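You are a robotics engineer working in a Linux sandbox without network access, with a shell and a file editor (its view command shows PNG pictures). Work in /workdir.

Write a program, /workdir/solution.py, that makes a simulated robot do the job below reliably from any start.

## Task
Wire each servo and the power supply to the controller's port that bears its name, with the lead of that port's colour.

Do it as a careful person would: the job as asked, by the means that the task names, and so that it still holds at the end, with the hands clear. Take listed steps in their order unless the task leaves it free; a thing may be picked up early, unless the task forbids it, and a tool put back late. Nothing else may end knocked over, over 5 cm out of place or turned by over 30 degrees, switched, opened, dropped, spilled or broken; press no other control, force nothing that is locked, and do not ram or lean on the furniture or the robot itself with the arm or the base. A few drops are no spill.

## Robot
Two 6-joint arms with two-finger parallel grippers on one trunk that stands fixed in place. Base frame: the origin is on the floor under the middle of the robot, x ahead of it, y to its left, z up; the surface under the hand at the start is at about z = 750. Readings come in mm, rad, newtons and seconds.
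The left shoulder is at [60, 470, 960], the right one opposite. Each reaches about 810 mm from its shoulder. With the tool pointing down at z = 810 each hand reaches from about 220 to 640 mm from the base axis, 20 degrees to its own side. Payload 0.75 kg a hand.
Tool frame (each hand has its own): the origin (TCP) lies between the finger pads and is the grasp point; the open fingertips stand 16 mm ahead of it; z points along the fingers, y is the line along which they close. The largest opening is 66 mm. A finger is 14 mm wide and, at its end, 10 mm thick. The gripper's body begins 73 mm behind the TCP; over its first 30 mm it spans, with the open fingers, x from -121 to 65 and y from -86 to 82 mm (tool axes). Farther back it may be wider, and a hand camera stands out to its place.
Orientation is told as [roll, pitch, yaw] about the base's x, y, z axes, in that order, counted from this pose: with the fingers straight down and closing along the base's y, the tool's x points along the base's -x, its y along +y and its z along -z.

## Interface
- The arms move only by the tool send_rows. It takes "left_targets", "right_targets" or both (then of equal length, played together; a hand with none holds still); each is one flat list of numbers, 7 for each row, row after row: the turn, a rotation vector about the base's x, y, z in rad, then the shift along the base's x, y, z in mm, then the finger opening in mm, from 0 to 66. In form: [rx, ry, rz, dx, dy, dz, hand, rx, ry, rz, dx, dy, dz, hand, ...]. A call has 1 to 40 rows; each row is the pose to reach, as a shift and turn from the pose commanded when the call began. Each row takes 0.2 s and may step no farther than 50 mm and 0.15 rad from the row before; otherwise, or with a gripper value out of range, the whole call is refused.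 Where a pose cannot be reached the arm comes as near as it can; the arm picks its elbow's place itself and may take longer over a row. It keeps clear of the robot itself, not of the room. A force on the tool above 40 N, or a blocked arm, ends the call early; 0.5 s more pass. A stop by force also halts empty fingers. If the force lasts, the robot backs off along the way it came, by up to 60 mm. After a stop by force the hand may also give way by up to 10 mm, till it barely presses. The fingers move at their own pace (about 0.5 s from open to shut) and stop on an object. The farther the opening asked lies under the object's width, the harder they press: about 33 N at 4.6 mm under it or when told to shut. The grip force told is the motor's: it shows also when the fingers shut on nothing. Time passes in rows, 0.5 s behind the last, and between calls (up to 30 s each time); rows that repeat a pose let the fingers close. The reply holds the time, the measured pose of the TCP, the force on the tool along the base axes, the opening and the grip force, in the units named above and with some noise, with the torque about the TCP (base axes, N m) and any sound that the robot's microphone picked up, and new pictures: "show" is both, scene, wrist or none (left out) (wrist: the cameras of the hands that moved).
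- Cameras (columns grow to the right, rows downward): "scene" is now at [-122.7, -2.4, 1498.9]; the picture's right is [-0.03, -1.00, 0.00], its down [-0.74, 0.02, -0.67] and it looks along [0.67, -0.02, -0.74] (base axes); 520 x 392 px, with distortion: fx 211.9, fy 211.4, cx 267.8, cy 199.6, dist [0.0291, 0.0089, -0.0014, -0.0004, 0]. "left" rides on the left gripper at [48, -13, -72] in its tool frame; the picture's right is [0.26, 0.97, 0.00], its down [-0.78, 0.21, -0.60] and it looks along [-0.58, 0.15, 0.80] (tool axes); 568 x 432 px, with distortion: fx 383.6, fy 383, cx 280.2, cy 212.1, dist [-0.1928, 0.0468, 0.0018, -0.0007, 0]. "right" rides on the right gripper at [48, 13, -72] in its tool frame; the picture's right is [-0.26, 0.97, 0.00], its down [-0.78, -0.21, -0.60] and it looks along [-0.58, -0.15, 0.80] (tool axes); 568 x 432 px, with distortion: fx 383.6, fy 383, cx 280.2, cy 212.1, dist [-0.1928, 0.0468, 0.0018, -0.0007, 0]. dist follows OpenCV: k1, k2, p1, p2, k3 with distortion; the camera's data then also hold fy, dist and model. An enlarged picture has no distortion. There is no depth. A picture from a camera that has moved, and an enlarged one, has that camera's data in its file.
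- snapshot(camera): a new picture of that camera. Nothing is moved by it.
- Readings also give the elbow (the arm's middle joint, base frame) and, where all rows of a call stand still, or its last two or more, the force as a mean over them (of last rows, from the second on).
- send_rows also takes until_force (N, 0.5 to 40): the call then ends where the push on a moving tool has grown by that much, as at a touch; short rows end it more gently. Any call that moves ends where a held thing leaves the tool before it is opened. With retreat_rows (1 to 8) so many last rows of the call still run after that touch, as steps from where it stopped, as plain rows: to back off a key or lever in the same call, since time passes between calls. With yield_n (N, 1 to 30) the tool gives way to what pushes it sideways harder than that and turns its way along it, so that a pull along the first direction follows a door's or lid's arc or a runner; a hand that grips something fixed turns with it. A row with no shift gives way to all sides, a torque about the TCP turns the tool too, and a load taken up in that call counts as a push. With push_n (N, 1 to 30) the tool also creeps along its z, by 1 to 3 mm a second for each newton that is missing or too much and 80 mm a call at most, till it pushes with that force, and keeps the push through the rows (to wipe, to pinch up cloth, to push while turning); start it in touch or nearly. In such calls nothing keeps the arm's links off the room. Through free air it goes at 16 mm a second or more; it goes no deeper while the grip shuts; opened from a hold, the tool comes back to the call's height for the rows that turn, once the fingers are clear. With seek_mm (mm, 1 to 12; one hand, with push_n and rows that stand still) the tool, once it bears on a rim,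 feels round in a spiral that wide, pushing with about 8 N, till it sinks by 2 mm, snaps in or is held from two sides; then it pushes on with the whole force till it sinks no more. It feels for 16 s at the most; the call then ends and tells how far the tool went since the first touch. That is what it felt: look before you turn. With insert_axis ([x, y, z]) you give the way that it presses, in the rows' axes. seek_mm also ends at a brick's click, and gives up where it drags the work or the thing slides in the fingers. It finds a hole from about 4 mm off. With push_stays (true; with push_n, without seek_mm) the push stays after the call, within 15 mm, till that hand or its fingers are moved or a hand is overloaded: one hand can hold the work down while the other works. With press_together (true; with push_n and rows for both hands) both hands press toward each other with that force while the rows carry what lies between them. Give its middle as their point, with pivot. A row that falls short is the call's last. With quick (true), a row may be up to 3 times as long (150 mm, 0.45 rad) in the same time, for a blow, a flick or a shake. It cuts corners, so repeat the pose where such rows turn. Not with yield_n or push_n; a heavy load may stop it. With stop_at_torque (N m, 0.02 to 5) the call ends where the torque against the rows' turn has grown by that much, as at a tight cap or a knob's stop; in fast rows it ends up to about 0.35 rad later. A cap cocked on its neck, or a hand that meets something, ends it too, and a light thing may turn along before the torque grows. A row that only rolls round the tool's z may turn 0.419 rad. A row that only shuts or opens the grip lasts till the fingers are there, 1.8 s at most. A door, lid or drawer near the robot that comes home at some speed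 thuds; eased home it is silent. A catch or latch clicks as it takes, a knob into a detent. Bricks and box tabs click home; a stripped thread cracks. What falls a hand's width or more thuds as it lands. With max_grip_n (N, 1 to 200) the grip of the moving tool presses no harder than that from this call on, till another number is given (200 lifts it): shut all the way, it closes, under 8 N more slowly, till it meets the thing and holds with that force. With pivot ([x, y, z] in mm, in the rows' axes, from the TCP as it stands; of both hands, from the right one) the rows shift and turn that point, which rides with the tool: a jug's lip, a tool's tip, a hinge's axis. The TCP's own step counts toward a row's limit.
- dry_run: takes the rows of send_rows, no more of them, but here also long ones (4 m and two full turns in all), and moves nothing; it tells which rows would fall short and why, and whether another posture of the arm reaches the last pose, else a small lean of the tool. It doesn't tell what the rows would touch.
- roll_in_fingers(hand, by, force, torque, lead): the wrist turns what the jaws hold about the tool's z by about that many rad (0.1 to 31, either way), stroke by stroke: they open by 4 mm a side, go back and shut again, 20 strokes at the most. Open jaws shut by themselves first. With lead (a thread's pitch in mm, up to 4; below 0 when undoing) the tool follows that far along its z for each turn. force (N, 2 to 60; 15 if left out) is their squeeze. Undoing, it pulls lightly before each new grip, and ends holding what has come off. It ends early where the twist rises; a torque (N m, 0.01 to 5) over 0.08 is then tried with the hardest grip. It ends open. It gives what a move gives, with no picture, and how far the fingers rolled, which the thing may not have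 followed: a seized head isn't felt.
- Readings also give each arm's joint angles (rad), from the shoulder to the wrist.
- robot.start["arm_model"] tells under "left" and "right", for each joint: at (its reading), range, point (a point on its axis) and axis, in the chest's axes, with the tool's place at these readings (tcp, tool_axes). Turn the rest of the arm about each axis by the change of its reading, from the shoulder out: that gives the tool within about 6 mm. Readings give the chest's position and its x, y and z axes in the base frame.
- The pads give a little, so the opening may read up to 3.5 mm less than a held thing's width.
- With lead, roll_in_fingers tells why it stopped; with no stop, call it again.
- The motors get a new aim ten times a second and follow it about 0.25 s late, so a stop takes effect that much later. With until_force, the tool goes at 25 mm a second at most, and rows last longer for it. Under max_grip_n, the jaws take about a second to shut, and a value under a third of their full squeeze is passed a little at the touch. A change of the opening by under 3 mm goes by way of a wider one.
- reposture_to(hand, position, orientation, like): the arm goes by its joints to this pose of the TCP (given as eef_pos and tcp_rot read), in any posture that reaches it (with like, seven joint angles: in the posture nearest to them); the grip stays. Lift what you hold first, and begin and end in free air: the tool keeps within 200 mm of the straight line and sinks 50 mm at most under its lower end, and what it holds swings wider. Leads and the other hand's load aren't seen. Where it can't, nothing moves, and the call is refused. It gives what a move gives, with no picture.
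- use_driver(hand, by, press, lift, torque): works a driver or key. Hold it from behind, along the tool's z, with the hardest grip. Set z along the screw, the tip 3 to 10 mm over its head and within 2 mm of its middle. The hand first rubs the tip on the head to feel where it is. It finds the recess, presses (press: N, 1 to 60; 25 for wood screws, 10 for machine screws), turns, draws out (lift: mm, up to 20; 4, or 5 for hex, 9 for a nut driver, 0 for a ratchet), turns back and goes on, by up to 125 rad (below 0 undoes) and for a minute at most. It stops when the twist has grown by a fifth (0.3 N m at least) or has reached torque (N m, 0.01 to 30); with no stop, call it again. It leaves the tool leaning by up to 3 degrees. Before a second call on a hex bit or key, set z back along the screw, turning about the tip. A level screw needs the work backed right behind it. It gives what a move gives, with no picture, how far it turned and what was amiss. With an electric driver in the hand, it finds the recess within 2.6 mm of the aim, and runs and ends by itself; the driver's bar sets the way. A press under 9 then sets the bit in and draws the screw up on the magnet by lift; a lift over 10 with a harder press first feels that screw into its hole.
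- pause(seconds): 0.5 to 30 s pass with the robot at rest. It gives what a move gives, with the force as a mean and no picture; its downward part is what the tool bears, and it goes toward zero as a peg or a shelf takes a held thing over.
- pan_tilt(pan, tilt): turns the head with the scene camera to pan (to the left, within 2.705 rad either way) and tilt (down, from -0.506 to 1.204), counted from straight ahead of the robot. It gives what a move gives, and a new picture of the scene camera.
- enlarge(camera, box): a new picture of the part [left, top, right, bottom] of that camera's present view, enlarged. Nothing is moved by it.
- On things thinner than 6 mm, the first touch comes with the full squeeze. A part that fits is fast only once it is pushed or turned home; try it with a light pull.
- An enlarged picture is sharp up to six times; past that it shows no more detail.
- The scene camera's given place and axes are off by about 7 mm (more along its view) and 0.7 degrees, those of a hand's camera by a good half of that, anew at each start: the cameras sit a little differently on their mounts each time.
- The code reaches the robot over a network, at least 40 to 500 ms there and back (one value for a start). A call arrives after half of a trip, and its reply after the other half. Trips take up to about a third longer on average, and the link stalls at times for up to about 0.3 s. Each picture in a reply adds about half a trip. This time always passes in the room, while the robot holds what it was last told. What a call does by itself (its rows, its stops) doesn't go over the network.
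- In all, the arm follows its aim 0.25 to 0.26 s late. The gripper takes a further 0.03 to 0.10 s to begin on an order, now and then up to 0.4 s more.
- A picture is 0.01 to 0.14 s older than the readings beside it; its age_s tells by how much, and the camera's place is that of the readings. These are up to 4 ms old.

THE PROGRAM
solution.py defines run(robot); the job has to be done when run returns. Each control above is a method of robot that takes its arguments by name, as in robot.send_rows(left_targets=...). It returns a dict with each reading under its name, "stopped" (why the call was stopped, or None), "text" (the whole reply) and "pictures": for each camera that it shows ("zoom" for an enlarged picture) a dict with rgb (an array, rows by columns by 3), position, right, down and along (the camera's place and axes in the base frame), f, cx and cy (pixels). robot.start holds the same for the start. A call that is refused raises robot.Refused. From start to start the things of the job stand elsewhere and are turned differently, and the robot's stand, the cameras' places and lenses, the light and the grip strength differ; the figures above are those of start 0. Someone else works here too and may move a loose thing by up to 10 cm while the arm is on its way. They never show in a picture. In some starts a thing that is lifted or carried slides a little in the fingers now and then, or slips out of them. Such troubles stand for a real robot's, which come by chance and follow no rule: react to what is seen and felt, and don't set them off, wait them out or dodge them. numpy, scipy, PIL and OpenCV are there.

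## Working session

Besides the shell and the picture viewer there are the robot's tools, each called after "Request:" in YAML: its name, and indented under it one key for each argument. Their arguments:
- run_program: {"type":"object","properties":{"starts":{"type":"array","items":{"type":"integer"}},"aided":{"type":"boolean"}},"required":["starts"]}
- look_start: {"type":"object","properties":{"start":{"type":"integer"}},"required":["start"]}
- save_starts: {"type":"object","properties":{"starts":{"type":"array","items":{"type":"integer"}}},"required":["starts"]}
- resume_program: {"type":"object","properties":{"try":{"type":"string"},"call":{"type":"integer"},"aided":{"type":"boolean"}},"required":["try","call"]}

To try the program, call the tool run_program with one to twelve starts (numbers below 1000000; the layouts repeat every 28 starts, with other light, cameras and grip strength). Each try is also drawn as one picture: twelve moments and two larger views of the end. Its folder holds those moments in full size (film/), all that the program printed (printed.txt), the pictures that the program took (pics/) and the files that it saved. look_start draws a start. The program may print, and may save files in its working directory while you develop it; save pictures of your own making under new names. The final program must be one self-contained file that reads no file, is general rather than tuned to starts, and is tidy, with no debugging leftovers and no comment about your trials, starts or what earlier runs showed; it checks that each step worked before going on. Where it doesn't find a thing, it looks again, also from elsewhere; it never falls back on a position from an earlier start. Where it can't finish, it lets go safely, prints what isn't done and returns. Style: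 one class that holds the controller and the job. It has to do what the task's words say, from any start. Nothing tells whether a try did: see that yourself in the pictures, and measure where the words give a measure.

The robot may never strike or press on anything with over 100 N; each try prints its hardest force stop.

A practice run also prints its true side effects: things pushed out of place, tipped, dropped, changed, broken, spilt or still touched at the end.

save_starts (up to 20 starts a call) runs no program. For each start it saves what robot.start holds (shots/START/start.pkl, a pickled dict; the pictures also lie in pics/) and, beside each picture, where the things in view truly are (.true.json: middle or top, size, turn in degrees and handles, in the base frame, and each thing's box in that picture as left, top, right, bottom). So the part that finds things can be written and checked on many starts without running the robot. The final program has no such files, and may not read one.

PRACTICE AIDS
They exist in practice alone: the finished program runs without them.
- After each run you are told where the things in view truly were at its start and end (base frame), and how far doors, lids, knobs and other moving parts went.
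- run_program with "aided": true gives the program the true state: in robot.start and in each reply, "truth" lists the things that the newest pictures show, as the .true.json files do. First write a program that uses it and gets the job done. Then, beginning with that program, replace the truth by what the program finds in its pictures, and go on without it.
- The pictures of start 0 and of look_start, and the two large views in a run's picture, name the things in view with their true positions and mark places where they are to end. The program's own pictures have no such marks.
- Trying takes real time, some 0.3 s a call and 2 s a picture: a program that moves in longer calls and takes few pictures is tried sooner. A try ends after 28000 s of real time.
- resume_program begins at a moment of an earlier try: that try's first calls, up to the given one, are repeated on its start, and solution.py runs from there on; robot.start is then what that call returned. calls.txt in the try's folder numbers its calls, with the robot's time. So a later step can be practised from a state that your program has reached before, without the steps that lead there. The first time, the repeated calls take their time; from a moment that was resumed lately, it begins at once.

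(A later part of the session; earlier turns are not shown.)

```bash
cd /workdir && sed -n 1,330p dev/p4_job.py
```

```text
from p3_arm import *  # dev
from devlog import log, show, show_cloud, Recorder, notes, K, angles  # dev


class Trouble(Exception):
    """A step did not work."""


class Wiring:
    """Controls the robot and does the job."""

    def __init__(self, robot):
        self.robot, self.reply = robot, robot.start
        self.scene, self.rail, self.head = make_view(robot.start["pictures"]["scene"]), np.eye(4), np.eye(4)
        self.sockets, self.loose, self.tried = [], [], []
        self.shadows, self.leads, self.berths, self.arms = {}, {}, {}, {}
        for hand, side in HANDS.items():
            camera = inverse(self.reading(hand)) @ make_view(robot.start["pictures"][hand]).pose
            shoulder = np.add(robot.start["arm_model"][hand]["point"][1], robot.start["chest position"])
            self.arms[hand] = Record(shoulder=shoulder, mount=pose(camera[:3, :3], CAMERA_MOUNT * (1, side, 1)),
                                     lessons=[], opening=66.0, held=None)

    # Where the hands are.

    def reading(self, hand):
        rotation = Rotation.from_euler("xyz", self.reply[hand + "_tcp_rot"]).as_matrix() @ TOOL_DOWN
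        return inverse(self.rail) @ pose(rotation, self.reply[hand + "_eef_pos"])

    def width(self, hand):
        return self.reply[hand + "_grip_width"]

    def force(self, hand):
        return self.reply[hand + "_wrist_force"] @ self.rail[:3, :3]

    def shoulder(self, hand):
        return carry(inverse(self.rail), self.arms[hand].shoulder)

    def error(self, hand, reading):
        return expected_error(posture_of(self.shoulder(hand), reading), self.arms[hand].lessons)

    def tool(self, hand):
        """The tool's true pose, as far as it is known."""
        return nudged(self.reading(hand), self.error(hand, self.reading(hand))[0])

    def way_to(self, hand, target):
        """The twist of the readings that brings the tool to a true pose."""
        reading = target
        for _ in range(2):
            reading = nudged(target, -self.error(hand, reading)[0])
        return twist_between(self.reading(hand), reading)

    def as_read(self, hand, tool):
        """Roughly what a hand reads at a true pose."""
        lessons = self.arms[hand].lessons
        return nudged(tool, -lessons[0].error) if lessons else tool

    def strain(self, hand, *tools):
        return max(strain(self.shoulder(hand), self.as_read(hand, tool)) for tool in tools)

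    # Moving.

    def rows(self, hand, twists):
        rows = np.array(twists) @ np.kron(np.eye(2), self.rail[:3, :3].T)
        return {hand + "_targets": np.c_[rows, np.full(len(rows), self.arms[hand].opening)].ravel().tolist()}

    def can_pass(self, hand, tools):
        """Whether the robot's own check lets a hand pass through these poses."""
        text = self.robot.dry_run(**self.rows(hand, [self.way_to(hand, tool) for tool in tools]))["text"]
        if "fall short" in text: log("   dry:", text[:200])  # dev
        return "fall short: row" not in text

    def send(self, hand, twists, **options):
        arm = self.arms[hand]
        self.reply = self.robot.send_rows(**self.rows(hand, twists), **options)
        if notes(self.reply): log("   NOTE:", notes(self.reply)[:220], self.reply[hand + "_wrist_force"])  # dev
        if arm.held and self.width(hand) < 9:
            arm.held = None
            raise Trouble("a plug slipped out of the fingers")

    def shift(self, hand, twist):
        distance = np.linalg.norm(twist[3:])
        count = int(max(np.linalg.norm(twist[:3]) / 0.082, distance / 27, 2 * distance ** (1 / 3))) + 1
        self.send(hand, easing(count) * twist)

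    def go(self, hand, target, within=8.0):
        """Go straight to a pose, then make up for what the soft joints fall short, without pressing on anything."""
        self.shift(hand, self.way_to(hand, target))
        made_up = np.zeros(6)
        for attempt in range(6):
            miss, force = self.way_to(hand, target), self.force(hand)
            if force[2] > TOUCH_FORCE and -6 < miss[5] < 0:
                miss[5] = max(0, force[2] - TOUCH_FORCE - 3) / 2
            made_up += miss
            if (np.abs(miss / spread(within + 1, within)).max() < 1 or np.abs(made_up / spread(12, 8 + 4 * within)).max() > 1
                    or force @ miss[3:] < -2 * TOUCH_FORCE * np.linalg.norm(miss[3:])):
                break
            self.shift(hand, miss)
        miss = self.way_to(hand, target)
        log("   go", hand, target[:3, 3], "n", attempt, "miss", miss * K, "F", self.reply[hand + "_wrist_force"])  # dev
        if np.abs(miss / spread(within + 4, within + 5)).max() > 1:
            raise Trouble("the hand did not get where it was sent")

    def run_up(self, hand, target, way, within):
        """Reach a pose by the same run-up again and again, so that the joints' friction is the same each time."""
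        back = np.r_[0, 0, 0, -way]
        for gain in (1, 1, 0.7, 0.5, 0.5, 0.5, 0.5, 0.5):
            miss = gain * self.way_to(hand, target)
            self.send(hand, np.r_[easing(4) * (miss + back), miss + (1 - easing(10)) * back])
            miss = self.way_to(hand, target)
            miss[3:] -= 0.5 * (miss[3:] @ unit(way)) * unit(way)
            if (np.abs(miss / spread(within + 0.5, within)).max() < 1 or np.abs(miss / spread(12, 20)).max() > 1
                    or self.force(hand) @ unit(way) < -2 * TOUCH_FORCE):
                break
        log("   run_up", hand, target[:3, 3], "gain", gain, "miss", self.way_to(hand, target) * K, "F", self.reply[hand + "_wrist_force"])  # dev
        if np.abs(miss / spread(within + 3, within + 3)).max() > 1:
            raise Trouble("the hand did not get where it was sent")

    def grip(self, hand, opening):
        self.arms[hand].opening = opening
        self.send(hand, np.zeros((3, 6)))

    def rise(self, hand):
        if self.tool(hand)[2, 3] < SAFE_Z - 15:
            self.shift(hand, np.r_[0, 0, 0, -10, 0, SAFE_Z - self.tool(hand)[2, 3]])

    def rest(self, hand):
        """Take a hand out of the head's sight."""
        self.rise(hand)
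        self.shift(hand, twist_between(self.reading(hand), inverse(self.rail) @ pose(TOOL_DOWN, RESTS[hand])))

    # Looking with the head.

    def zoom(self, low, high):
        """An enlarged view from the head of a box in the rail's frame."""
        to_rail = inverse(self.rail) @ self.head
        pixels = project(seen_from(self.scene, to_rail @ self.scene.pose), box_corners(low, high))
        size = np.array(self.scene.rgb.shape[1::-1])
        half = size * min(0.5, (np.ptp(pixels, axis=0) / size).max() / 2)
        middle = np.clip((pixels.min(0) + pixels.max(0)) / 2, half, size - half)
        box = np.r_[middle - half, middle + half].round().astype(int).tolist()
        view = make_view(self.robot.enlarge(camera="scene", box=box)["pictures"]["zoom"])
        return seen_from(view, to_rail @ view.pose)

    def find_rail(self):
        """Find the rail, the ports, and the device that bears each port's name."""
        for side in (0, 1, -1):
            self.reply = self.robot.pan_tilt(pan=0.35 * side, tilt=0.92)
            self.scene, self.rail = make_view(self.reply["pictures"]["scene"]), np.eye(4)
            rail, ports = find_controller([self.zoom((350, 200 * side - 300, TABLE_Z), (650, 200 * side + 300, TABLE_Z + TOP_Z))])
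            if rail is None:
                continue
            self.rail = rail
            views = [self.zoom((-20, y - 150, 0), (40, y + 150, TOP_Z)) for y in (0, -260, 260)]
            found = fit(views[:1], rail_outline(ports), np.eye(4), spread((0.7, 0.7, 3), 8), 3.5)
            devices = find_devices([seen_from(view, inverse(found.pose) @ view.pose) for view in views], ports)
            log("rail", rail[:3, 3], found.pose[:3, 3], found.count, found.share, [(d.colour, round(float(d.y), 1), d.pale) for d in devices])  # dev
            if found.share > 0.6 and devices:
                seen = rail @ fit(views, rail_outline(ports + devices), found.pose, spread(0.5, 3), 1.5).pose
                self.rail = pose(turn(heading(seen) * Z), (*seen[:2, 3], TABLE_Z))
                self.head, self.sockets = self.rail @ inverse(seen), ports + devices
                return
        raise Trouble("the controller and the named devices were not found")

    def survey(self):
        """See which sockets are taken, where the loose plugs are and how the leads lie."""
        views = [self.zoom((-250, y - 170, 0), (15, y + 170, 55)) for y in range(-250, 900, 270)]
        for socket in self.sockets:
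            socket.short = shortfall(best_view(views, socket_pose(socket)[:3, 3]), socket)
            socket.taken = socket.short is not None
        self.list_loose(views)
        if len(self.loose) < sum(not socket.taken for socket in self.sockets):
            views += [self.zoom((-330, y - 190, 0), (70, y + 190, 0)) for y in (-400, 0, 440)]
            self.list_loose(views)
        self.eye, self.shadows = views[0].pose[:3, 3], find_leads(views)
        self.raise_leads()
        self.list_hidden()
        show("survey", Record(rgb=mosaic(views, grid(TABLE_XS[:40:-1], TABLE_YS[:80:-1], origin=3 * Z))))  # dev

    def list_loose(self, views):
        self.loose = []
        for plug in find_plugs(views, HUES, TABLE_XS, TABLE_YS):
            mates = self.plugs_of(plug.colour)
            if len(mates) < len(self.sockets_of(plug.colour, taken=False)) and self.is_loose(plug, mates):
                found = track_plug(plug.view, plug.colour, plug.pose, spread((3, 3, 6), (3, 3, 1)), (0, 90))
                if found.share > (0.9 if on_its_side(found.pose) else 0.6):
                    plug.pose = found.pose
                self.loose.append(Record(colour=plug.colour, pose=plug.pose, seen=True))
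                log("  plug", plug.colour, plug.pose[:3, 3], angles(plug.pose), round(plug.score, 2), round(found.share, 2))  # dev

    def is_loose(self, plug, mates):
        """Whether a patch of colour is a loose plug, and not a port's label, a plug in a socket or its own mate."""
        eye, place = plug.view.pose[:3, 3], plug.pose[:3, 3]
        x, y, _ = eye + (place - eye) * (SOCKET_Z - eye[2]) / (place[2] - eye[2])
        seated = [np.hypot(x - SEATED_X, y - socket.y) for socket in self.sockets_of(plug.colour, taken=True)]
        others = seated + [np.linalg.norm(mate.pose[:3, 3] - place) for mate in mates]
        return (plug.score > 2.0 and all(22 < distance < CABLE_LENGTH + 90 for distance in others)
                and not (place[0] > 25 and abs(y) < 2.2 * PORT_PITCH))

    def list_hidden(self):
        """Take a plug that is not seen to be where its cable goes out of sight."""
        for colour in HUES:
            ends = [plug.pose for plug in self.plugs_of(colour)]
            ends += [socket_pose(socket) for socket in self.sockets_of(colour, taken=True)]
            if len(ends) == 1 and (pieces := cable_pieces(ends[0], self.leads[colour], int(CABLE_LENGTH / 10))):
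                place = pieces[-1] @ pose(turn(np.pi * Z), (-BODY[0] - SLEEVE, 0, 0))
                self.loose.append(Record(colour=colour, pose=place, seen=False))
                log("  plug hidden", colour, place[:3, 3], angles(place), len(pieces))  # dev

    def raise_leads(self, second=None):
        self.leads = {colour: raise_lead(self.eye, flat, colour, self.sockets, second) for colour, flat in self.shadows.items()}

    def plugs_of(self, colour):
        """The loose plugs of a lead, from right to left."""
        return sorted((plug for plug in self.loose if plug.colour == colour), key=lambda plug: plug.pose[1, 3])

    def sockets_of(self, colour, taken):
        """The taken or the free sockets of a lead, from right to left."""
        return sorted((socket for socket in self.sockets if socket.colour == colour and socket.taken == taken),
                      key=lambda socket: socket.y)

    # Looking with the hands.

    def look(self, hand):
        self.reply = self.robot.pause(seconds=0.5)
        view = make_view(self.robot.snapshot(camera=hand)["pictures"][hand])
        view.tool, view.opening = self.tool(hand), self.width(hand)
        view.pose = view.tool @ self.arms[hand].mount
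        view.fingers = [carry(view.tool, solid) for solid in finger_solids(view.opening + 1, 0.8)]
        return view

    def learn(self, hand, view, sockets, solids=()):
        """Measure the hand's true pose against the labels and sockets in a view."""
        reading, tcp = self.reading(hand), view.tool[:3, 3]
        sigma = np.clip(1.3 * self.error(hand, reading)[1], spread(0.5, 1.5), spread(3, (12, 12, 6)))
        outline_of = rail_outline(sockets, [*view.fingers, *solids], tcp)
        found = track(view, outline_of, pose(None, tcp), sigma, 2.5, tries=3)
        true = inverse(found.pose @ pose(None, -tcp)) @ view.tool
        good = found.count > 15 and found.share > 0.6 and np.abs(twist_between(view.tool, true) / sigma).max() < 4
        log("  learn", hand, found.count, round(found.share, 2), twist_between(view.tool, true) * K, "sd", sigma * K, good)  # dev
        show("learn", view, carry(found.pose, outline_of(view, found.pose)[:, :3]))  # dev
        if good:
            noise = 4 * np.linalg.inv(found.information + np.diag(spread(20, 50) ** -2.0)) + np.diag(spread(0.1, 0.25) ** 2)
            self.arms[hand].lessons.append(Record(**vars(posture_of(self.shoulder(hand), reading)),
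                                                  error=twist_between(reading, true), noise=noise))
        return good

    def calibrate(self, hand):
        """Find where the hand's camera sits from the fingers' outline, and the arm's error from the rail."""
        arm, side = self.arms[hand], HANDS[hand]
        stands = [pose(TOOL_DOWN, (-105, side * y, SAFE_Z - 20)) for y in np.arange(100, 440, 20)]
        for stand in [stand for stand in stands if self.strain(hand, stand) < 0.3][::3]:
            self.go(hand, stand)
            views = []
            for opening in (36, 66):
                self.grip(hand, opening)
                views.append(seen_from(self.look(hand), arm.mount))
            guess = search(views[0], finger_outline(views[0].opening), np.eye(4), spread(0.3, 4), 2.0)
            found = fit(views, lambda view, _: finger_outline(view.opening), np.eye(4), spread(0.3, 4), 1.5, guess)
            log("fingers", hand, (inverse(found.pose) @ arm.mount)[:3, 3], found.count, found.share)  # dev
            show("fingers", views[0], carry(found.pose, finger_outline(views[0].opening)[:, :3]))  # dev
            if found.share > 0.6:
                arm.mount = inverse(found.pose) @ arm.mount
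                if self.sight(hand, stand[1, 3] - side * 60, 0):
                    for y, yaw in ((130, -60), (240, 0), (200, 60)):
                        self.sight(hand, side * y, side * yaw)
                    return
        raise Trouble(f"the {hand} hand's camera could not be calibrated")

    def sight(self, hand, y, yaw):
        """Look at the rail from about this place and yaw, to learn the arm's error there."""
        stands = [(pose(turn(np.radians(yaw) * Z), (-70 - abs(yaw) / 3, y + offset, SAFE_Z - 28)) @ gripping(pitch), offset, pitch)
                  for offset, pitch in product(range(-160, 161, 20), (24, 17, 10))]
        stand = min(stands, key=lambda s: 5 * max(0.5, self.strain(hand, s[0])) + abs(s[1]) / 100 - s[2] / 15)[0]
        self.go(hand, stand)
        return self.learn(hand, self.look(hand), self.sockets)

    def see_plug(self, view, plug):
        """Correct a plug's pose from a hand's view; false if no such plug is near its place."""
        xs, ys = (np.arange(middle - 45, middle + 45) for middle in plug.pose[:2, 3])
        best = Record(share=0.62)
        for guess in [plug.pose] + [other.pose for other in find_plugs([view], [plug.colour], xs, ys)[:1]]:
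            found = track_plug(view, plug.colour, guess, spread(7, 4), ROLLS, view.fingers)
            log("  see", plug.colour, found.pose[:3, 3], angles(found.pose), found.count, round(found.share, 2))  # dev
            show("see", view, carry(found.pose, body_outline(plug.colour, view.fingers)(view, found.pose)[:, :3]))  # dev
            if found.share > best.share:
                best, plug.pose, plug.seen = found, found.pose, True
            if best.share > 0.8:
                break
        return best.share > 0.62

    def see_held(self, hand):
        """Measure how the plug sits in the fingers."""
        held, view = self.arms[hand].held, self.look(hand)
        own, fingers = seen_from(view, self.arms[hand].mount), finger_solids(view.opening + 1, 0.8)
        for guess, sigma, rolls, share in ((squared(held.pose), spread((1.5, 3, 1.5), (1.5, 0.08, 1.5)), (0,), 0.8),
                                           (squared(held.pose), spread((2, 9, 2), (5, 0.08, 5)), (0, 90), 0.8),
                                           (held.pose, spread(8, (4, 0.4, 4)), ROLLS, 0.7)):
            found = track_plug(own, held.colour, guess, sigma, rolls, fingers)
            log("  held", found.pose[:3, 3], angles(TOOL_DOWN @ found.pose[:3, :3]), found.count, round(found.share, 2), "at", (view.tool @ found.pose)[:3, 3], "w", view.opening)  # dev
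            show("held", own, carry(found.pose, body_outline(held.colour, fingers)(own, found.pose)[:, :3]))  # dev
            if found.share > share:
                held.pose = found.pose
                break
        return view

    # Handling a plug.

    def hover(self, step):
        """Bring the hand to where it can come straight down for a step."""
        hand, hover = step.hand, drawn_back(tool_for(step.place, step.grip), HOVER)
        if np.abs(twist_between(self.tool(hand), hover) / spread(12, 14)).max() > 1:
            self.rise(hand)
            self.arms[hand].opening = step.grip.opening
            self.go(hand, shifted(hover, (SAFE_Z - hover[2, 3]) * Z), 20)
        self.arms[hand].opening = step.grip.opening
        self.go(hand, hover, 4)

    def pick(self, step):
        """Come down on a plug, looking at it on the way, and shut the fingers on it."""
        hand, plug, tool = step.hand, step.plug, tool_for(step.place, step.grip)
        self.run_up(hand, drawn_back(tool, 15), 22 * tool[:3, 2], 1.5)
        before = plug.pose
        if self.see_plug(self.look(hand), plug):
            correction = twist_between(upright(before, 0), upright(plug.pose, 0))
            if np.abs(correction / spread(15, 8)).max() > 1:
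                raise Trouble(f"the {plug.colour} plug has moved")
            tool = tool_for(nudged(step.place, correction), step.grip)
        self.go(hand, tool, 1.0)
        seat = inverse(self.tool(hand)) @ plug.pose
        self.grip(hand, 0)
```

```bash
cd /workdir && sed -n 330,700p dev/p4_job.py
```

```text
        self.grip(hand, 0)
        log("  closed", self.width(hand), "before", seat[:3, 3], angles(TOOL_DOWN @ seat[:3, :3]))  # dev
        if not 9.5 < self.width(hand) < 17.5:
            raise Trouble(f"the fingers did not shut squarely on the {plug.colour} plug")
        self.arms[hand].held = Record(colour=plug.colour, pose=squared(seat), socket=plug.socket, berth=plug.berth)

    def lift(self, hand):
        """Lift the held plug backward, out from under any cable and away from the rail."""
        self.go(hand, drawn_back(self.tool(hand), 30))
        self.see_held(hand)

    def carry_over(self, hand, tool, height):
        """Take the held plug at a height to over a pose of the tool, turning it on the first part of the way."""
        held = self.arms[hand].held.pose
        start, end = self.tool(hand) @ held, tool @ held
        for place in (shifted(start, min(0, -75 - start[0, 3]) * X), shifted(end, (start[1, 3] - end[1, 3]) * 2 / 3 * Y), end):
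            target = shifted(place, (height - place[2, 3]) * Z) @ inverse(held)
            if place is end or self.strain(hand, target) < 1:
                self.go(hand, target, 6 if place is end else 15)

    def holding_at(self, hand, socket, short):
        """The tool's pose that puts the held plug so far short of being home."""
        held = self.arms[hand].held.pose
        home = rolled(socket_pose(socket), fitting_roll(held, socket)) @ inverse(held)
        others = [Record(**{**vars(other), "taken": other.taken and other is not socket}) for other in self.sockets]
        if abs(home[2, 1]) > 0.35 or clearance(home, 16, obstacles(others)) < 0.5 or self.strain(hand, home) > 1.25:
            raise Trouble(f"the {socket.colour} plug sits badly in the fingers")
        return shifted(home, -short * X)

    def check_aim(self, hand, socket):
        """Measure both the plug in the fingers and the hand before the socket; false if the socket is not seen."""
        view = self.see_held(hand)
        plug = carry(view.tool @ self.arms[hand].held.pose, box_corners(-BODY - 1, BODY + (NOSE + 1, 1, 1)))
        return self.learn(hand, view, [other for other in self.sockets if abs(other.y - socket.y) < 3.5 * PORT_PITCH], [plug])

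    def insert(self, hand, socket):
        self.carry_over(hand, self.holding_at(hand, socket, 52), CARRY_Z)
        sighted = self.check_aim(hand, socket)
        for seek in (4, 4, 6):
            self.go(hand, self.holding_at(hand, socket, 34), 3)
            for short, within in ((22, 2.5), (15, 1.5)):
                self.run_up(hand, self.holding_at(hand, socket, short), 20 * X, within)
                sighted |= self.check_aim(hand, socket)
            if sighted:
                self.run_up(hand, shifted(self.holding_at(hand, socket, 11), (0, 0.4 * HANDS[hand], 0.5)), 22 * X, 0.7)
                if self.push_home(hand, 2, seek_mm=seek):
                    return
                self.shift(hand, np.r_[0, 0, 0, -26, 0, 0])
                self.see_held(hand)
        raise Trouble(f"the {socket.colour} plug did not go in")

    def push_home(self, hand, rows, **options):
        """Push the held plug in; it is home if it snapped or has gone all the way, and stays under a light pull."""
        held = self.arms[hand].held
        self.send(hand, np.zeros((rows, 6)), push_n=15 if options else 10, insert_axis=self.rail[:3, 0].tolist(), **options)
        snapped = "snap" in self.reply["text"]
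        log("  pushed", (self.tool(hand) @ held.pose)[:3, 3], self.force(hand))  # dev
        if not snapped:
            self.send(hand, np.zeros((5, 6)), yield_n=2)
            log("  relaxed", (self.tool(hand) @ held.pose)[:3, 3], self.force(hand))  # dev
        self.shift(hand, np.r_[0, 0, 0, -3, 0, 0])
        sounds = self.reply["text"]
        self.see_held(hand)
        short = SEATED_X - (self.tool(hand) @ held.pose)[0, 3]
        log("  pulled; short", short, self.reply[hand + "_wrist_force"])  # dev
        return "pop" not in sounds and (snapped or short < 1.5)

    def let_go(self, hand):
        """Open the fingers and draw them back, wider if they rub on what they held."""
        self.arms[hand].held = None
        start = self.tool(hand)
        for opening in (30, 38):
            self.grip(hand, max(opening, self.arms[hand].opening))
            self.shift(hand, self.way_to(hand, drawn_back(start, 22)))
            if np.linalg.norm(self.force(hand)) < 2 * TOUCH_FORCE:
                break
            self.shift(hand, self.way_to(hand, drawn_back(start, 4)))
        self.shift(hand, self.way_to(hand, drawn_back(start, 50)))

    def lay_down(self, hand):
        """Lay the held plug flat on an open part of the table; one that is on its side is turned over."""
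        held = self.arms[hand].held
        spot = self.resting_place(hand, self.tool(hand) @ held.pose)
        if not spot:
            raise Trouble(f"there is no place to lay the {held.colour} plug")
        tool = tool_for(spot.place, spot.grip)
        log("  lay down at", spot.place[:3, 3], angles(spot.place), "tool", tool[:3, 3], spot.cost)  # dev
        self.carry_over(hand, tool, CARRY_Z if any(socket.taken for socket in self.sockets) else CARRY_Z / 2)
        self.go(hand, shifted(tool, 15 * Z), 4)
        self.go(hand, tool, 2.0)
        if abs(tool[2, 1]) > 0.4:
            aside = -np.sign(tool[2, 1]) * unit(tool[:3, 1] * (1, 1, 0))
            show("tip", self.zoom(tool[:3, 3] - 60, tool[:3, 3] + 60)); show("tip", self.look(hand))  # dev
            self.arms[hand].opening, self.arms[hand].held = 22, None
            self.shift(hand, np.r_[0, 0, 0, 24 * aside + 3 * Z])
            show("tip", self.zoom(tool[:3, 3] - 60, tool[:3, 3] + 60)); show("tip", self.look(hand))  # dev
        self.let_go(hand)

    # The steps of the job.

    def connect(self, step):
        self.pick(step)
        self.lift(step.hand)
        self.insert(step.hand, step.plug.socket)
        self.let_go(step.hand)

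    def reseat(self, step):
        """Push home again a plug that has been drawn partly out."""
        self.pick(step)
        self.push_home(step.hand, 10)
        self.let_go(step.hand)

    def move_plug(self, step):
        self.pick(step)
        self.lift(step.hand)
        self.lay_down(step.hand)

    def drag_cable(self, step):
        """Draw a plug that cannot be gripped into the open by its cable."""
        hand, tool = step.hand, tool_for(step.place, step.grip)
        self.run_up(hand, drawn_back(tool, 14), 22 * tool[:3, 2], 1.5)
        self.go(hand, tool, 1.5)
        self.grip(hand, 0)
        if self.reply["stopped"]:
            self.grip(hand, 0)
        log("  pinched", self.width(hand))  # dev
        show("pinch", self.look(hand))  # dev
        if not 0.8 < self.width(hand) < 4.5:
            raise Trouble(f"the fingers did not shut on the {step.plug.colour} cable alone")
        self.go(hand, drawn_back(tool, 10), 5)
        self.go(hand, shifted(tool, step.way + 9 * Z), 6)
        self.go(hand, shifted(tool, step.way + 3 * Z), 3)
        self.let_go(hand)

    # Planning.

    def in_the_way(self, plug, own_cable=True):
        """The points of the leads, less a plug itself and, if so asked, the low part of its own cable."""
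        own = self.leads[plug.colour]
        own = own[(np.linalg.norm(own[:, :2] - plug.pose[:2, 3], axis=1) > (36 if own_cable else 190))
                  | (own[:, 2] > plug.pose[2, 3] + 22)]
        return np.vstack([own] + [self.leads[colour] for colour in HUES if colour != plug.colour])

    def cheapest(self, steps, points, sockets):
        """The step that costs least once reach, room, crowding and earlier failures are counted."""
        steps, checked, boxes = sorted(steps, key=lambda step: -step.cost), [], obstacles(sockets)
        while steps or checked:
            checked.sort(key=lambda step: -step.cost)
            if checked and (not steps or checked[-1].cost <= steps[-1].cost):
                step = checked.pop()
                tool = tool_for(step.place, step.grip)
                if self.can_pass(step.hand, [drawn_back(tool, 110), shifted(tool, (-3, 0, -3))]):
                    return step
                checked = [other for other in checked if other.hand != step.hand
                           or np.abs(twist_between(tool, tool_for(other.place, other.grip)) / spread(4, 6)).max() > 1]
                continue
            step = steps.pop()
            tool = tool_for(step.place, step.grip)
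            effort = self.strain(step.hand, tool, drawn_back(tool, HOVER))
            room = clearance(tool, step.grip.opening, boxes) if effort < 1 else 0
            if room > 3 and (overhang := self.overhang(tool, step.grip.opening)) < 15:
                step.cost += effort + max(0, 8 - room) / 6 + max(0, overhang + 10) / 8 + crowding(tool, step.grip, points)
                step.cost += sum(1.0 + 2.0 * (old.grip is step.grip) for old in self.tried
                                 if old.action == step.action and np.linalg.norm(old.place[:3, 3] - step.place[:3, 3]) < 15)
                checked.append(step)
        return None

    def overhang(self, tool, opening):
        """How far the low parts of the hand reach toward the robot's own base."""
        points = carry(self.rail @ tool, hand_points(round(opening)))
        return BASE_FRONT - points[points[:, 2] < BASE_TOP, 0].min(initial=1000)

    def insertions(self, socket, sockets):
        """The hands and grips with which a plug can be put into a socket, each with its cost."""
        boxes, costs = obstacles(sockets), {}
        for hand, grip in product(HANDS, grips(PLUG_PITCHES)):
            key = hand, grip.settled.tobytes()
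            if key not in costs:
                home = socket_pose(socket) @ grip.settled
                effort, room = self.strain(hand, home), clearance(home, 28, boxes)
                costs[key] = effort + max(0, 6 - room) / 6 if effort < 1 and room > 3 else None
            if costs[key] is not None:
                yield hand, grip, costs[key] + grip.cost

    def remoteness(self, held, lie, spots, insertions):
        """How far a plug that lies at each spot is from its berth, or from the reach of a hand that can connect it."""
        if held.berth is not None:
            return np.abs(spots - held.berth[:3, 3]) @ (1 / 10, 1 / 60, 0) + 2 * abs(heading(lie) - heading(held.berth))
        costs = [cost + 2 * np.maximum(0, stretch(self.shoulder(hand) - spots, self.as_read(hand, upright(lie) @ grip.pose)))
                 for hand, grip, cost in insertions if grip.cost < 0.8]
        return np.min(costs or 0, axis=0) + max(0, abs(heading(lie)) - 1)

    def resting_place(self, hand, plug):
        """Where and how to lay a held plug down: in its berth if it has one, else where it can be connected from."""
        held = self.arms[hand].held
        points = self.in_the_way(Record(colour=held.colour, pose=self.tried[-1].plug.pose), own_cable=False)
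        spots = grid(np.arange(-175.0, -65, 15), np.arange(TABLE_RIGHT + 60, TABLE_YS[-1] - 40, 15)).reshape(-1, 3)
        costs = exposure(spots, points) + np.linalg.norm(spots - plug[:3, 3], axis=1) / 200
        for socket in self.sockets_of(held.colour, taken=True):
            costs += np.maximum(0, np.linalg.norm(spots - (-60, socket.y, 0), axis=1) - 0.8 * CABLE_LENGTH) / 10
        grip, roll = Record(pose=inverse(held.pose), floor=0.5, opening=18), roll_in_fingers(held.pose)
        leans = [0.0] if held.socket.round else [flat - roll for flat in (-np.pi, 0, np.pi) if abs(flat - roll) < 1.9]
        turns = sum(old.plug.colour == held.colour for old in self.tried)
        steps, insertions = [], list(self.insertions(held.socket, self.sockets))
        for lean, swing in product(leans, np.radians(np.arange(-90, 91, 15))):
            lie = rolled(pose(turn((heading(plug) + swing) * Z), (BODY[1] + 0.5) * Z), roll + np.clip(lean, -MOST_LEAN, MOST_LEAN))
            extra = abs(swing) / 2 + swing ** 2 / 2 + 1.5 * (len(leans) > 1 and (lean > 0) == turns % 2)
            steps += [Record(action=None, hand=hand, grip=grip, place=shifted(lie, spot), cost=cost + extra)
                      for spot, cost in zip(spots, costs + self.remoteness(held, lie, spots, insertions))]
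        return self.cheapest(steps, points, self.sockets)

    def drag_for(self, plug, cost):
        """The best piece of a plug's cable to pinch, and the way to draw it."""
        points, steps = self.in_the_way(plug, own_cable=False), []
        pieces = cable_pieces(plug.pose, self.leads[plug.colour], 20)
        for k, piece in enumerate(piece for piece in pieces if piece[0, 3] > TABLE_FRONT and piece[1, 3] > TABLE_RIGHT):
            ways, costs = pulls(plug.pose, piece, points)
            for socket in self.sockets_of(plug.colour, taken=True):
                costs += np.maximum(0, np.linalg.norm(piece[:3, 3] + ways - (-60, socket.y, 0), axis=1) + 10 * k - 0.8 * CABLE_LENGTH) / 10
            steps += [Record(action=self.drag_cable, hand=hand, grip=grip, place=piece, ways=ways, costs=costs,
                             cost=cost + grip.cost + abs(k - 1) / 8 + costs.min()) for hand, grip in product(HANDS, pinches())]
        step = self.cheapest(steps, points, self.sockets)
        end = step and self.cheapest([Record(action=None, hand=step.hand, grip=step.grip, place=shifted(step.place, way + 9 * Z),
                                             cost=cost, way=way) for way, cost in zip(step.ways, step.costs)], points, self.sockets)
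        if end:
            step.way, step.cost = end.way, step.cost + (end.cost - step.costs.min()) / 2
            return step
        return None

    def step_for(self, plug):
        """Connect a plug that has no berth if it can be gripped well; else move it, or else drag it by its cable."""
        sockets = [Record(**{**vars(other), "taken": other.taken and other is not plug.socket}) for other in self.sockets]
        tilt = np.linalg.norm(twist_between(upright(plug.pose, 0), upright(plug.pose))[:3])
        places = [(upright(plug.pose, share), 5 * tilt * (1 - share)) for share in ((1, 0.5, 0) if tilt else (0,))]
        points, steps = self.in_the_way(plug), []
        if plug.berth is None and plug.seen and (plug.socket.round or not on_its_side(plug.pose)):
            action = self.reseat if plug.socket.taken else self.connect
            steps.append(self.cheapest([Record(action=action, hand=hand, grip=grip, place=place, cost=cost + extra)
                                        for hand, grip, cost in self.insertions(plug.socket, sockets) for place, extra in places],
                                       points, sockets))
        detour = 3 + sum(old.plug.socket is plug.socket and old.plug.berth is None and old.action != self.connect for old in self.tried)
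        goal = socket_pose(plug.socket) if plug.berth is None else plug.berth
        if not plug.socket.taken and all(not step or step.cost > detour for step in steps):
            if plug.seen:
                steps.append(self.cheapest([Record(action=self.move_plug, hand=hand, grip=grip, place=place,
                                                   cost=detour + grip.cost + extra + min(1, self.strain(hand, goal @ grip.settled) / 2))
                                            for hand, grip, (place, extra) in product(HANDS, grips(MOVE_PITCHES), places)], points, sockets))
            if all(not step or step.cost > detour + 2 for step in steps):
                steps.append(self.drag_for(plug, detour + 0.5))
        best = min(filter(None, steps), key=lambda step: step.cost, default=None)
        if best:
            best.plug, best.failed = plug, False
            log("   option", best.action.__name__, plug.colour, plug.pose[:2, 3], best.hand, best.grip.par, best.cost)  # dev
        return best

    def order(self):
        """The leads that are still to be wired, from right to left, each with the place of its right socket."""
        starts = {socket.colour: socket.y for socket in sorted(self.sockets, key=lambda socket: -socket.y)}
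        return sorted((y, colour) for colour, y in starts.items() if self.sockets_of(colour, taken=False))

    def assign_berths(self):
        """Give each lead but the first a lane on the left in which it waits, clear of the lead before it."""
        order = self.order()
        ends = [(self.plugs_of(colour)[-1].pose[0, 3] if self.plugs_of(colour) else 0, colour, before)
                for (before, _), (_, colour) in zip(order, order[1:])]
        for lane, (_, colour, before) in zip(LANES, sorted(ends)):
            self.berths[colour] = pose(turn(np.pi / 2 * Z), (lane, before + TRAIL + LEAD_LENGTH + 100, BODY[2]))

    def agenda(self):
        """Groups of plugs to see to, the most urgent first: those that have come loose, then lead after lead
        the left plugs of the later leads that lie in its way, its right plug and its left plug."""
        yield [Record(colour=socket.colour, pose=socket_pose(socket, socket.short), seen=True, socket=socket, berth=None)
               for socket in self.sockets if socket.taken and socket.short > (2.5 if self.loose else 1.0)
               and sum(old.action == self.reseat and old.plug.socket is socket for old in self.tried) < 3]
        order = sorted(self.order(), key=lambda lead: sum(old.failed and old.plug.colour == lead[1] for old in self.tried) // 6)
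        for rank, (y, colour) in enumerate(order):
            later = [self.plugs_of(other) for _, other in order[rank + 1:] if other in self.berths
                     and sum(old.plug.colour == other and old.plug.berth is not None for old in self.tried) < 5]
            yield [Record(**vars(plugs[1]), socket=self.sockets_of(plugs[1].colour, taken=False)[1], berth=self.berths[plugs[1].colour])
                   for plugs in later if len(plugs) == 2 and plugs[0].pose[1, 3] < y + TRAIL - 30]
            for plug, socket in zip(self.plugs_of(colour), self.sockets_of(colour, taken=False)):
                yield [Record(**vars(plug), socket=socket, berth=None)]

    def next_step(self):
        for plugs in self.agenda():
            if step := min(filter(None, map(self.step_for, plugs)), key=lambda step: step.cost, default=None):
                return step
        return None

    # The job.

    def take_step(self, step):
        """Look at the place of a step from close by, plan it again with what is seen there, and do it."""
        self.tried.append(step)
        self.hover(step)
        for _ in range(2):
            view = self.look(step.hand)
            self.raise_leads(view)
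            show_cloud("cloud", view, self.leads)  # dev
            if not self.see_plug(view, step.plug) and step.action != self.drag_cable:
                raise Trouble(f"the {step.plug.colour} plug is not where it was")
            self.tried.pop()
            better = self.step_for(step.plug)
            self.tried.append(better or step)
            if not better:
                raise Trouble(f"the {step.plug.colour} plug cannot be reached")
            change = twist_between(*(tool_for(either.place, either.grip) for either in (step, better)))
            if better.hand != step.hand:
                self.rest(step.hand)
            settled, step = better.hand == step.hand and np.abs(change / spread(20, 20)).max() < 1, better
            self.hover(step)
            if settled:
                break
        log("DO", step.action.__name__, step.hand, step.plug.colour, step.place[:3, 3], "->", step.plug.socket.y, step.grip.par, step.cost, getattr(step, "way", ""))  # dev
        step.action(step)

    def recover(self, hand):
        """Put down what a hand holds, and get it clear."""
        try:
            if self.arms[hand].held and not self.arms[hand].held.socket.taken:
                tool = self.tool(hand)
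                self.go(hand, shifted(tool, (min(0, -60 - tool[0, 3]), 0, 0)), 12)
                self.lay_down(hand)
                return
        except (Trouble, self.robot.Refused) as trouble:
            log("TROUBLE in recover", trouble)  # dev
            print(trouble)
        self.let_go(hand)

    def work(self):
        for hand in HANDS:
            self.rest(hand)
        self.find_rail()
        for hand in HANDS:
            self.calibrate(hand)
            self.rest(hand)
        self.survey()
        self.assign_berths()
        while len(self.tried) < MOST_STEPS and (step := self.next_step()):
            log("STEP", step.action.__name__, step.hand, step.plug.colour, step.place[:3, 3], "->", step.plug.socket.y, step.grip.par, step.cost, getattr(step, "way", ""), "t", self.reply["clock"])  # dev
            try:
                self.take_step(step)
            except (Trouble, self.robot.Refused) as trouble:
                log("TROUBLE", trouble)  # dev
                print(f"{trouble}; looking again")
                self.tried[-1].failed = True
                self.recover(self.tried[-1].hand)
            self.rest(self.tried[-1].hand)
            self.survey()

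    def run(self):
        try:
            self.work()
        except (Trouble, self.robot.Refused) as trouble:
            print(trouble)
            for hand in HANDS:
                self.rest(hand)
        undone = [f"the {socket.colour} lead at its {'port' if socket.port else 'device'}"
                  for socket in self.sockets if not socket.taken or socket.short > 2.5]
        print("Not done: " + (", ".join(undone) or "all of the wiring") if undone or not self.sockets else "All leads are plugged in.")
        print("steps", len(self.tried), "failed", sum(s.failed for s in self.tried), "short:", [s.short and round(float(s.short), 1) for s in self.sockets])  # dev


def run(robot):
    robot = Recorder(robot)  # dev
    Wiring(robot).run()
```

```bash
cd /workdir && cat dev/p2_scene.py; cat tools/t24.py; cat dev/devlog.py
```

```text
from p1_geometry import *  # dev
from devlog import log, show  # dev


# Finding the parts in pictures.

def find_controller(views):
    """The rail's pose in the base frame and the controller's ports, by their two rows of coloured labels."""
    step, best = 1.5, (0.35, None, None)
    xs, ys = np.arange(280, 740, step), np.arange(-450, 450, step)
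    places = (np.arange(len(HUES)) - 1.5) * PORT_PITCH
    for yaw in np.radians(np.arange(-24, 25, 4)):
        table = pose(turn(yaw * Z), TABLE_Z * Z)
        rows = [colour_masks(mosaic(views, carry(table, grid(xs, ys, origin=origin))))
                for origin in ((TOP_LABEL_X, 0, TOP_Z), (0, 0, LABEL_Z))]
        cover = {colour: cv2.blur(sum(np.float32(row[colour]) for row in rows) / 2, (27, 9)) for colour in HUES}
        for order in permutations(HUES):
            score = sum(np.roll(cover[colour], -round(y / step), 1) for colour, y in zip(order, places)) / len(HUES)
            i, j = np.unravel_index(score.argmax(), score.shape)
            if score[i, j] > best[0]:
                best = score[i, j], table @ pose(None, (xs[i], ys[j], 0)), order
    if best[1] is None:
        return None, []
    return best[1], [Record(y=y, colour=colour, port=True, round=False, pale=False, taken=False, short=None)
                     for colour, y in zip(best[2], places)]


def find_devices(views, ports):
    """For each port the socket of the device that bears its name, by matching the lettering of the labels."""
    step = 0.4
    ys, origin = np.arange(-480, 480, step), np.array([TOP_LABEL_X, 0, TOP_Z])
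    band = mosaic(views, grid(np.arange(-12, 12, step), ys, origin=origin)).mean(-1)
    across, along = np.arange(-6.6, 6.7, step), np.arange(-22, 22.1, step)
    ys = ys[len(along) // 2:len(ys) - len(along) // 2]
    matches = []
    for port in ports:
        likeness = []
        for tall, wide in product((1.0, 1.08, 1.16), (1.12, 1.18)):
            label = mosaic(views, grid(across / tall, along / wide, origin=origin + port.y * Y))
            paper = np.median(label[[1, 2, -3, -2]].reshape(-1, 3), axis=0)
            ink = np.linalg.norm(label - paper, axis=-1).astype(np.float32)
            likeness.append(cv2.matchTemplate(-band, ink, cv2.TM_CCOEFF_NORMED).max(0))
        matches.append(np.max(likeness, 0) * (np.abs(ys) > 2.6 * PORT_PITCH))
    matches, devices = np.array(matches), []
    for _ in ports:
        name, at = np.unravel_index(matches.argmax(), matches.shape)
        if matches[name, at] < 0.55:
            return []
        face = mosaic(views, grid(np.arange(-18.0, 18), np.arange(22.0, 56), (Y, Z), ys[at] * Y))
        devices.append(Record(y=ys[at], colour=ports[name].colour, port=False, round=False, pale=False,
                              taken=False, short=None, shade=np.median(face)))
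        matches[name], matches[:, np.abs(ys - ys[at]) < DEVICE_LABEL] = 0, 0
    supply = max(devices, key=lambda device: device.shade)
    supply.pale = True
    for socket in devices + ports:
        socket.round = socket.colour == supply.colour
    return devices


def rail_outline(sockets, solids=(), origin=(0, 0, 0)):
    """A function for fit that gives the edges of sockets and labels that the solids leave in sight."""
    def outline_of(view, frame):
        eye = carry(inverse(frame), view.pose[:3, 3]) + origin
        rows = [label_outline(socket, eye[2] - TOP_Z > 0.29 * (TOP_LABEL_X - eye[0])) for socket in sockets]
        rows = np.vstack(rows + [socket_outline(socket) for socket in sockets if not socket.taken])
        rows[:, :3] -= origin
        points = carry(frame, rows[:, :3])
        return rows[in_picture(view, project(view, points)) & ~hidden(view.pose[:3, 3], points, solids)]
    return outline_of


def body_outline(colour, solids=()):
    """A function for fit that gives a plug's contour, less what is behind the solids."""
    def outline_of(view, frame):
        rows = plug_outline(carry(inverse(frame), view.pose[:3, 3]), colour)
        return rows[~hidden(view.pose[:3, 3], carry(frame, rows[:, :3]), solids)]
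    return outline_of


def best_view(views, point):
    return min(views, key=lambda view: np.abs(project(view, point) / view.rgb.shape[1::-1] - 0.5).max())


def socket_pose(socket, short=0.0):
    """The pose of a plug that is so far short of being home."""
    return pose(None, (SEATED_X - short, socket.y, SOCKET_Z))


def track(view, outline_of, frame, sigma, reach, tries=1):
    """Search for a thing near a frame and fit its pose, afresh till it fits well or the tries are used up."""
    outline, fits = outline_of(view, frame), []
    while len(fits) < tries and not any(found.share > 0.85 for found in fits):
        guess = search(view, outline, frame, sigma, 1.4 * reach, len(fits)) if (outline[:, 12] == 0).sum() > 20 else frame
        fits.append(fit([view], outline_of, frame, sigma, reach, guess))
    return max(fits, key=lambda found: found.share * found.count)


def track_plug(view, colour, frame, sigma, rolls, solids=()):
    """Fit a plug near a frame, rolling it by each of these degrees until it fits well."""
    best = None
    for roll in np.radians(rolls):
        found = track(view, body_outline(colour, solids), rolled(frame, roll), sigma, 1.5)
        found.share *= found.count > 20
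        if best is None or found.share > best.share + 0.05:
            best = found
        if best.share > 0.9:
            break
    return best


def shortfall(view, socket):
    """How far a plug in a socket is short of being home; None for an empty socket."""
    points = carry(socket_pose(socket), grid(np.linspace(-13, 7, 9), np.linspace(-4, 4, 5), origin=BODY[2] * Z))
    if colour_masks(sample(view.rgb, project(view, points)))[socket.colour].mean() < 0.7:
        return None
    found = track_plug(view, socket.colour, socket_pose(socket, 1.0), spread((2, 1.5, 4), (3, 1.5, 0.2)),
                       ROLLS if socket.round else (0,))
    log("  home", socket.colour, socket.y, found.pose[:3, 3] - socket_pose(socket)[:3, 3], found.count, round(found.share, 2))  # dev
    nose = carry(found.pose, BODY[0] * X) - carry(socket_pose(socket), BODY[0] * X)
    return -nose[0] if found.share > 0.5 and abs(nose[1]) < 3 else None


def find_plugs(views, colours, xs, ys):
    """What may be plugs of some colours within a part of the table, the likeliest first; xs and ys step by 1 mm."""
    masks, plugs = colour_masks(mosaic(views, grid(xs, ys, origin=BODY[2] * Z))), []
    for colour in colours:
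        mask = np.float32(masks[colour])
        density = cv2.GaussianBlur(mask, None, 5) * (cv2.blur(mask, (45, 45)) < 0.7)
        for _ in range(12):
            i, j = np.unravel_index(density.argmax(), density.shape)
            if density[i, j] > 0.5:
                middle = np.array([xs[i], ys[j], BODY[2]])
                plugs.append(orient_plug(best_view(views, middle), colour, middle))
                cv2.circle(density, (int(j), int(i)), 26, 0, -1)
    return sorted(plugs, key=lambda plug: -plug.score)


def orient_plug(view, colour, middle):
    """Turn a plug about a place till its body, its dark sleeve and its pale nose match the picture."""
    offsets = np.array([pose(None, offset) for offset in product((-8, -4, 0, 4, 8), (-3, 0, 3), [0])])
    frames = np.concatenate([pose(turn(yaw * Z), middle) @ offsets for yaw in np.radians(np.arange(0, 360, 7.5))])

    def colours(*ranges):
        return sample(view.rgb, project(view, carry(frames, list(product(*ranges)))))

    def coloured(*ranges, covered=0.0):
        return sum(mask.mean(1) * (1 if name == colour else covered) for name, mask in colour_masks(colours(*ranges)).items())

    body = coloured(np.linspace(-13, 13, 7), (-5.5, 0, 5.5), (-4, 5), covered=0.6)
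    beside = coloured(np.linspace(-12, 12, 7), (-15, 15), [0])
    sleeve, nose = (colours(side * np.linspace(19, 23, 5), (-1, 0, 1), [1]).max(-1).mean(1) for side in (-1, 1))
    cable = coloured(np.linspace(-36, -28, 4), (-2, 0, 2), [-1]) - coloured(np.linspace(20, 30, 4), (-2, 0, 2), [0])
    score = 2 * body - beside + 0.5 * cable + np.minimum(0.7, (nose - sleeve) / np.median(view.rgb[::4, ::4].max(-1)))
    return Record(colour=colour, pose=frames[score.argmax()], score=score.max(), view=view)


def find_leads(views):
    """For each colour the points of the table that its lead hides from the head."""
    points = grid(TABLE_XS[::2], TABLE_YS[::2], origin=CABLE_THICKNESS / 2 * Z)
    return {colour: points[mask] for colour, mask in colour_masks(mosaic(views, points)).items()}


def find_crossings(views):
    """Pairs of an upper and a lower lead: the upper one fills a gap in the lower one."""
    masks, crossings = colour_masks(mosaic(views, grid(TABLE_XS[TABLE_XS < 10], TABLE_YS, origin=CABLE_THICKNESS * Z))), set()
    for lower, mask in masks.items():
        _, labels, sizes, _ = cv2.connectedComponentsWithStats(np.uint8(mask))
        pieces = [np.argwhere(labels == k) for k in np.flatnonzero(sizes[:, cv2.CC_STAT_AREA] > 40)[1:]]
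        for first, second in combinations(pieces, 2):
            gaps, nearest = KDTree(first).query(second)
            if gaps.min() < 70:
                bridge = np.linspace(first[nearest[gaps.argmin()]], second[gaps.argmin()], 20).round().astype(int)
                crossings |= {(upper, lower) for upper in masks if upper != lower and masks[upper][tuple(bridge.T)].mean() > 0.3}
    return crossings


def raise_lead(eye, flat, colour, sockets, second=None):
    """Points on a lead. Their height comes from a second view, or else from how a cable droops from a socket."""
    heights = np.arange(CABLE_THICKNESS / 2, 62, 2.5)
    rays = eye + (flat - eye)[:, None] * ((heights - eye[2]) / (heights[0] - eye[2]))[:, None]
    ends = np.array([(SEATED_X - BODY[0] - SLEEVE, s.y) for s in sockets if s.colour == colour and s.taken]).reshape(-1, 2)
    share = np.linalg.norm(rays[:, :, None, :2] - ends, axis=-1).min(-1, initial=DROOP_LENGTH) / DROOP_LENGTH
    cost = np.abs(heights - SOCKET_Z * (1 - share ** 2 * (3 - 2 * share))) / 40
    if second and len(flat):
        pixels, mask = project(second, rays), colour_masks(second.rgb)[colour]
        off = sample(cv2.distanceTransform(np.uint8(~mask), cv2.DIST_L2, 3), pixels)
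        unseen = ~in_picture(second, pixels) | hidden(second.pose[:3, 3], rays.reshape(-1, 3), second.fingers).reshape(off.shape)
        near = np.exp(-((flat[:, None] - flat) ** 2).sum(-1) / 10 ** 2)
        cost += near @ np.where(unseen, 0.6, np.minimum(off / 12, 1.2)) / near.sum(1, keepdims=True)
    points = rays[np.arange(len(rays)), cost.argmin(1)]
    return points[points[:, 0] < 30]


def cable_pieces(plug, points, count):
    """Poses along the cable that leaves a plug's pose, about 10 mm apart and heading toward the plug."""
    place, bearing, pieces = carry(plug, (-BODY[0] - SLEEVE, 0, 0)), heading(plug) + np.pi, []
    for _ in range(count):
        turns = np.radians(np.arange(-45, 46, 5))
        ways = np.c_[np.cos(bearing + turns), np.sin(bearing + turns)]
        probes = place[:2] + ways[:, None] * np.array([6, 10, 14, 20, 26])[:, None]
        nearness = np.exp(-((probes[:, :, None] - points[:, :2]) ** 2).sum(-1) / 10).sum(-1) @ (1, 1, 1, 0.4, 0.3)
        best = (nearness * np.cos(turns)).argmax()
        if nearness[best] < 0.3:
            break
        bearing, place = bearing + turns[best], np.r_[probes[best, 1], place[2]]
        near = points[np.linalg.norm(points[:, :2] - place[:2], axis=1) < 4]
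        if len(near):
            place = near.mean(0)
            pieces.append(pose(turn((bearing + np.pi) * Z), place))
    return pieces
"""Offline: the plan for each rail position with ideal wired loops."""
from replay import *
import copy
def mk(y,c,port,pale=False): return Record(y=y,colour=c,port=port,round=c=='red',pale=pale,taken=False,short=None)
def curve(a,b,L=425):
    ends=[carry(p,(-25,0,0))[:2] for p in (a,b)]; t=np.linspace(0,1,220)[:,None]
    for reach in range(5,340,3):
        c=ends[0],ends[0]-reach*a[:2,0],ends[1]-reach*b[:2,0],ends[1]
        P=sum(w*t**k*(1-t)**(3-k)*c[k] for k,w in enumerate((1,3,3,1)))
        if np.linalg.norm(np.diff(P,axis=0),axis=1).sum()>L: break
    z=np.full(len(P),2.25)
    for e,p in zip(ends,(a,b)):
        if p[2,3]>20:
            s=np.minimum(1,np.linalg.norm(P-e,axis=1)/165); z=np.maximum(z,46*(1-s*s*(3-2*s)))
    P=np.c_[P,z]; return np.vstack([P+(1,1,0),P-(1,1,0)])
st=pickle.load(open('/workdir/shots/0/start.pkl','rb'))
class R:
    start=st; Refused=Exception
    def dry_run(s,**k): return dict(text='')
def flat(x,y,h): return pose(turn(np.radians(h)*Z),(x,y,6.5))
for fx,fy in [(423,-40),(423,10),(423,60),(423,110),(473,-40),(473,10),(473,60),(473,110),(523,-90),(523,-40),(523,10),(523,60),(523,110)]:
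    w=Wiring(R()); w.rail=pose(None,(fx,fy,750)); t0=time.time()
    w.sockets=[mk(63,'green',1),mk(21,'red',1),mk(-21,'yellow',1),mk(-63,'blue',1),mk(275.6,'red',0,True),mk(165.6,'blue',0),mk(-175.2,'green',0),mk(-279.6,'yellow',0)]
    E={c:[flat(x,y,-90),flat(x,y+470,90)] for c,x,y in (('yellow',-120,-200),('green',-115,220),('blue',-160,325),('red',-70,420))}
    out=[]
    for n in range(16):
        w.leads={c:curve(*E[c]) for c in E}; w.loose=[Record(colour=c,pose=p,seen=True) for c in E for p in E[c] if p[2,3]<20]
        s=w.next_step()
        if not s: break
        w.tried.append(s); c=s.plug.colour; k=0 if E[c][0] is s.plug.pose else 1
        tag=f"{c[0]}{k}{s.hand[0].upper()}{s.grip.par[0]},{s.grip.par[2]}:{s.cost:.1f}"
        if s.action==w.connect:
            s.plug.socket.taken=True; s.plug.socket.short=0; E[c][k]=socket_pose(s.plug.socket)
            if k==0: E[c][1]=flat(-110,s.plug.socket.y+400,90)
        elif s.action==w.move_plug:
            w.arms[s.hand].held=Record(colour=c,pose=inverse(s.grip.settled),socket=s.plug.socket,berth=None)
            r=w.resting_place(s.hand,shifted(s.plug.pose,30*Z)); w.arms[s.hand].held=None
            hd=np.degrees(heading(r.place)); E[c][k]=flat(*r.place[:2,3],hd+0.3*(np.degrees(heading(s.plug.pose))-hd))
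            if k==0: E[c][1]=flat(-115,r.place[1,3]+450,90)
            tag+=f">({r.place[0,3]:.0f},{r.place[1,3]:.0f},{hd:.0f}°){r.cost:.1f}"
        else: out.append(tag+'DRAG'); break
        out.append(tag)
    print(fx,fy,*out,'%.0fs'%(time.time()-t0),flush=True)
import numpy as np, cv2, pickle, os, time
np.set_printoptions(precision=1,suppress=True,linewidth=200)
S=dict(n=0,calls=0,t0=time.time())
def log(*a):
    a=[round(float(x),2) if isinstance(x,(float,np.floating)) else x for x in a]
    print('[%d]'%S['calls'],*a,file=open('out.txt','a'))
def show(tag,view,pts=None):
    im=(255*(np.clip(view.rgb[...,::-1],0,255)/255)**.8).astype(np.uint8).copy()
    if pts is not None and len(pts):
        from p1_geometry import project
        for u in project(view,pts): cv2.circle(im,(int(u[0]*16),int(u[1]*16)),9,(255,0,255),-1,cv2.LINE_AA,4)
    name='%03d_%d_%s'%(S['calls'],S['n']%10,tag); S['n']+=1
    cv2.putText(im,name,(3,14),0,.5,(0,200,255),2)
    os.makedirs('dbg',exist_ok=True); cv2.imwrite('dbg/'+name+'.jpg',im)
class Recorder:
    """Logs every call, so that a run can be replayed offline."""
    def __init__(s,r):
        s._r=r; s.start=dict(r.start)
        if 'arm_model' not in s.start or len(s.start.get('pictures',{}))<3:
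            s.start={**pickle.load(open('/workdir/shots/0/start.pkl','rb')),**r.pause(seconds=.5)}
            s.start['pictures']={c:r.snapshot(camera=c)['pictures'][c] for c in ('scene','left','right')}
        pass; s.Refused=getattr(r,'Refused',Exception); s._f=open('calls.pkl','wb'); pickle.dump(('start',{},s.start),s._f)
    def __getattr__(s,k):
        def f(**kw):
            r=getattr(s._r,k)(**kw); S['calls']+=1
            pickle.dump((k,kw,r),s._f); s._f.flush(); return r
        return f
def notes(r):
    import re
    return ' | '.join(l for l in r['text'].split('\n') if not re.match(r'(clock|left_|right_|chest|head|left joints|right joints|stops so far)',l)).replace('the commanded pose is now the measured one','')
K=np.array([57.3,57.3,57.3,1,1,1])
def angles(P):
    from scipy.spatial.transform import Rotation
    return np.degrees(Rotation.from_matrix(P[:3,:3]).as_euler('xyz'))

def show_cloud(tag,view,leads):
    from types import SimpleNamespace as R
    from p1_geometry import project
    rgb=view.rgb.copy()
    for P in leads.values():
        for u,z in zip(project(view,P),P[:,2]): cv2.circle(rgb,(int(u[0]),int(u[1])),1,(0,0,0) if z<6 else (255,255,255) if z<20 else (255,0,255),-1)
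    show(tag,R(rgb=rgb))
```

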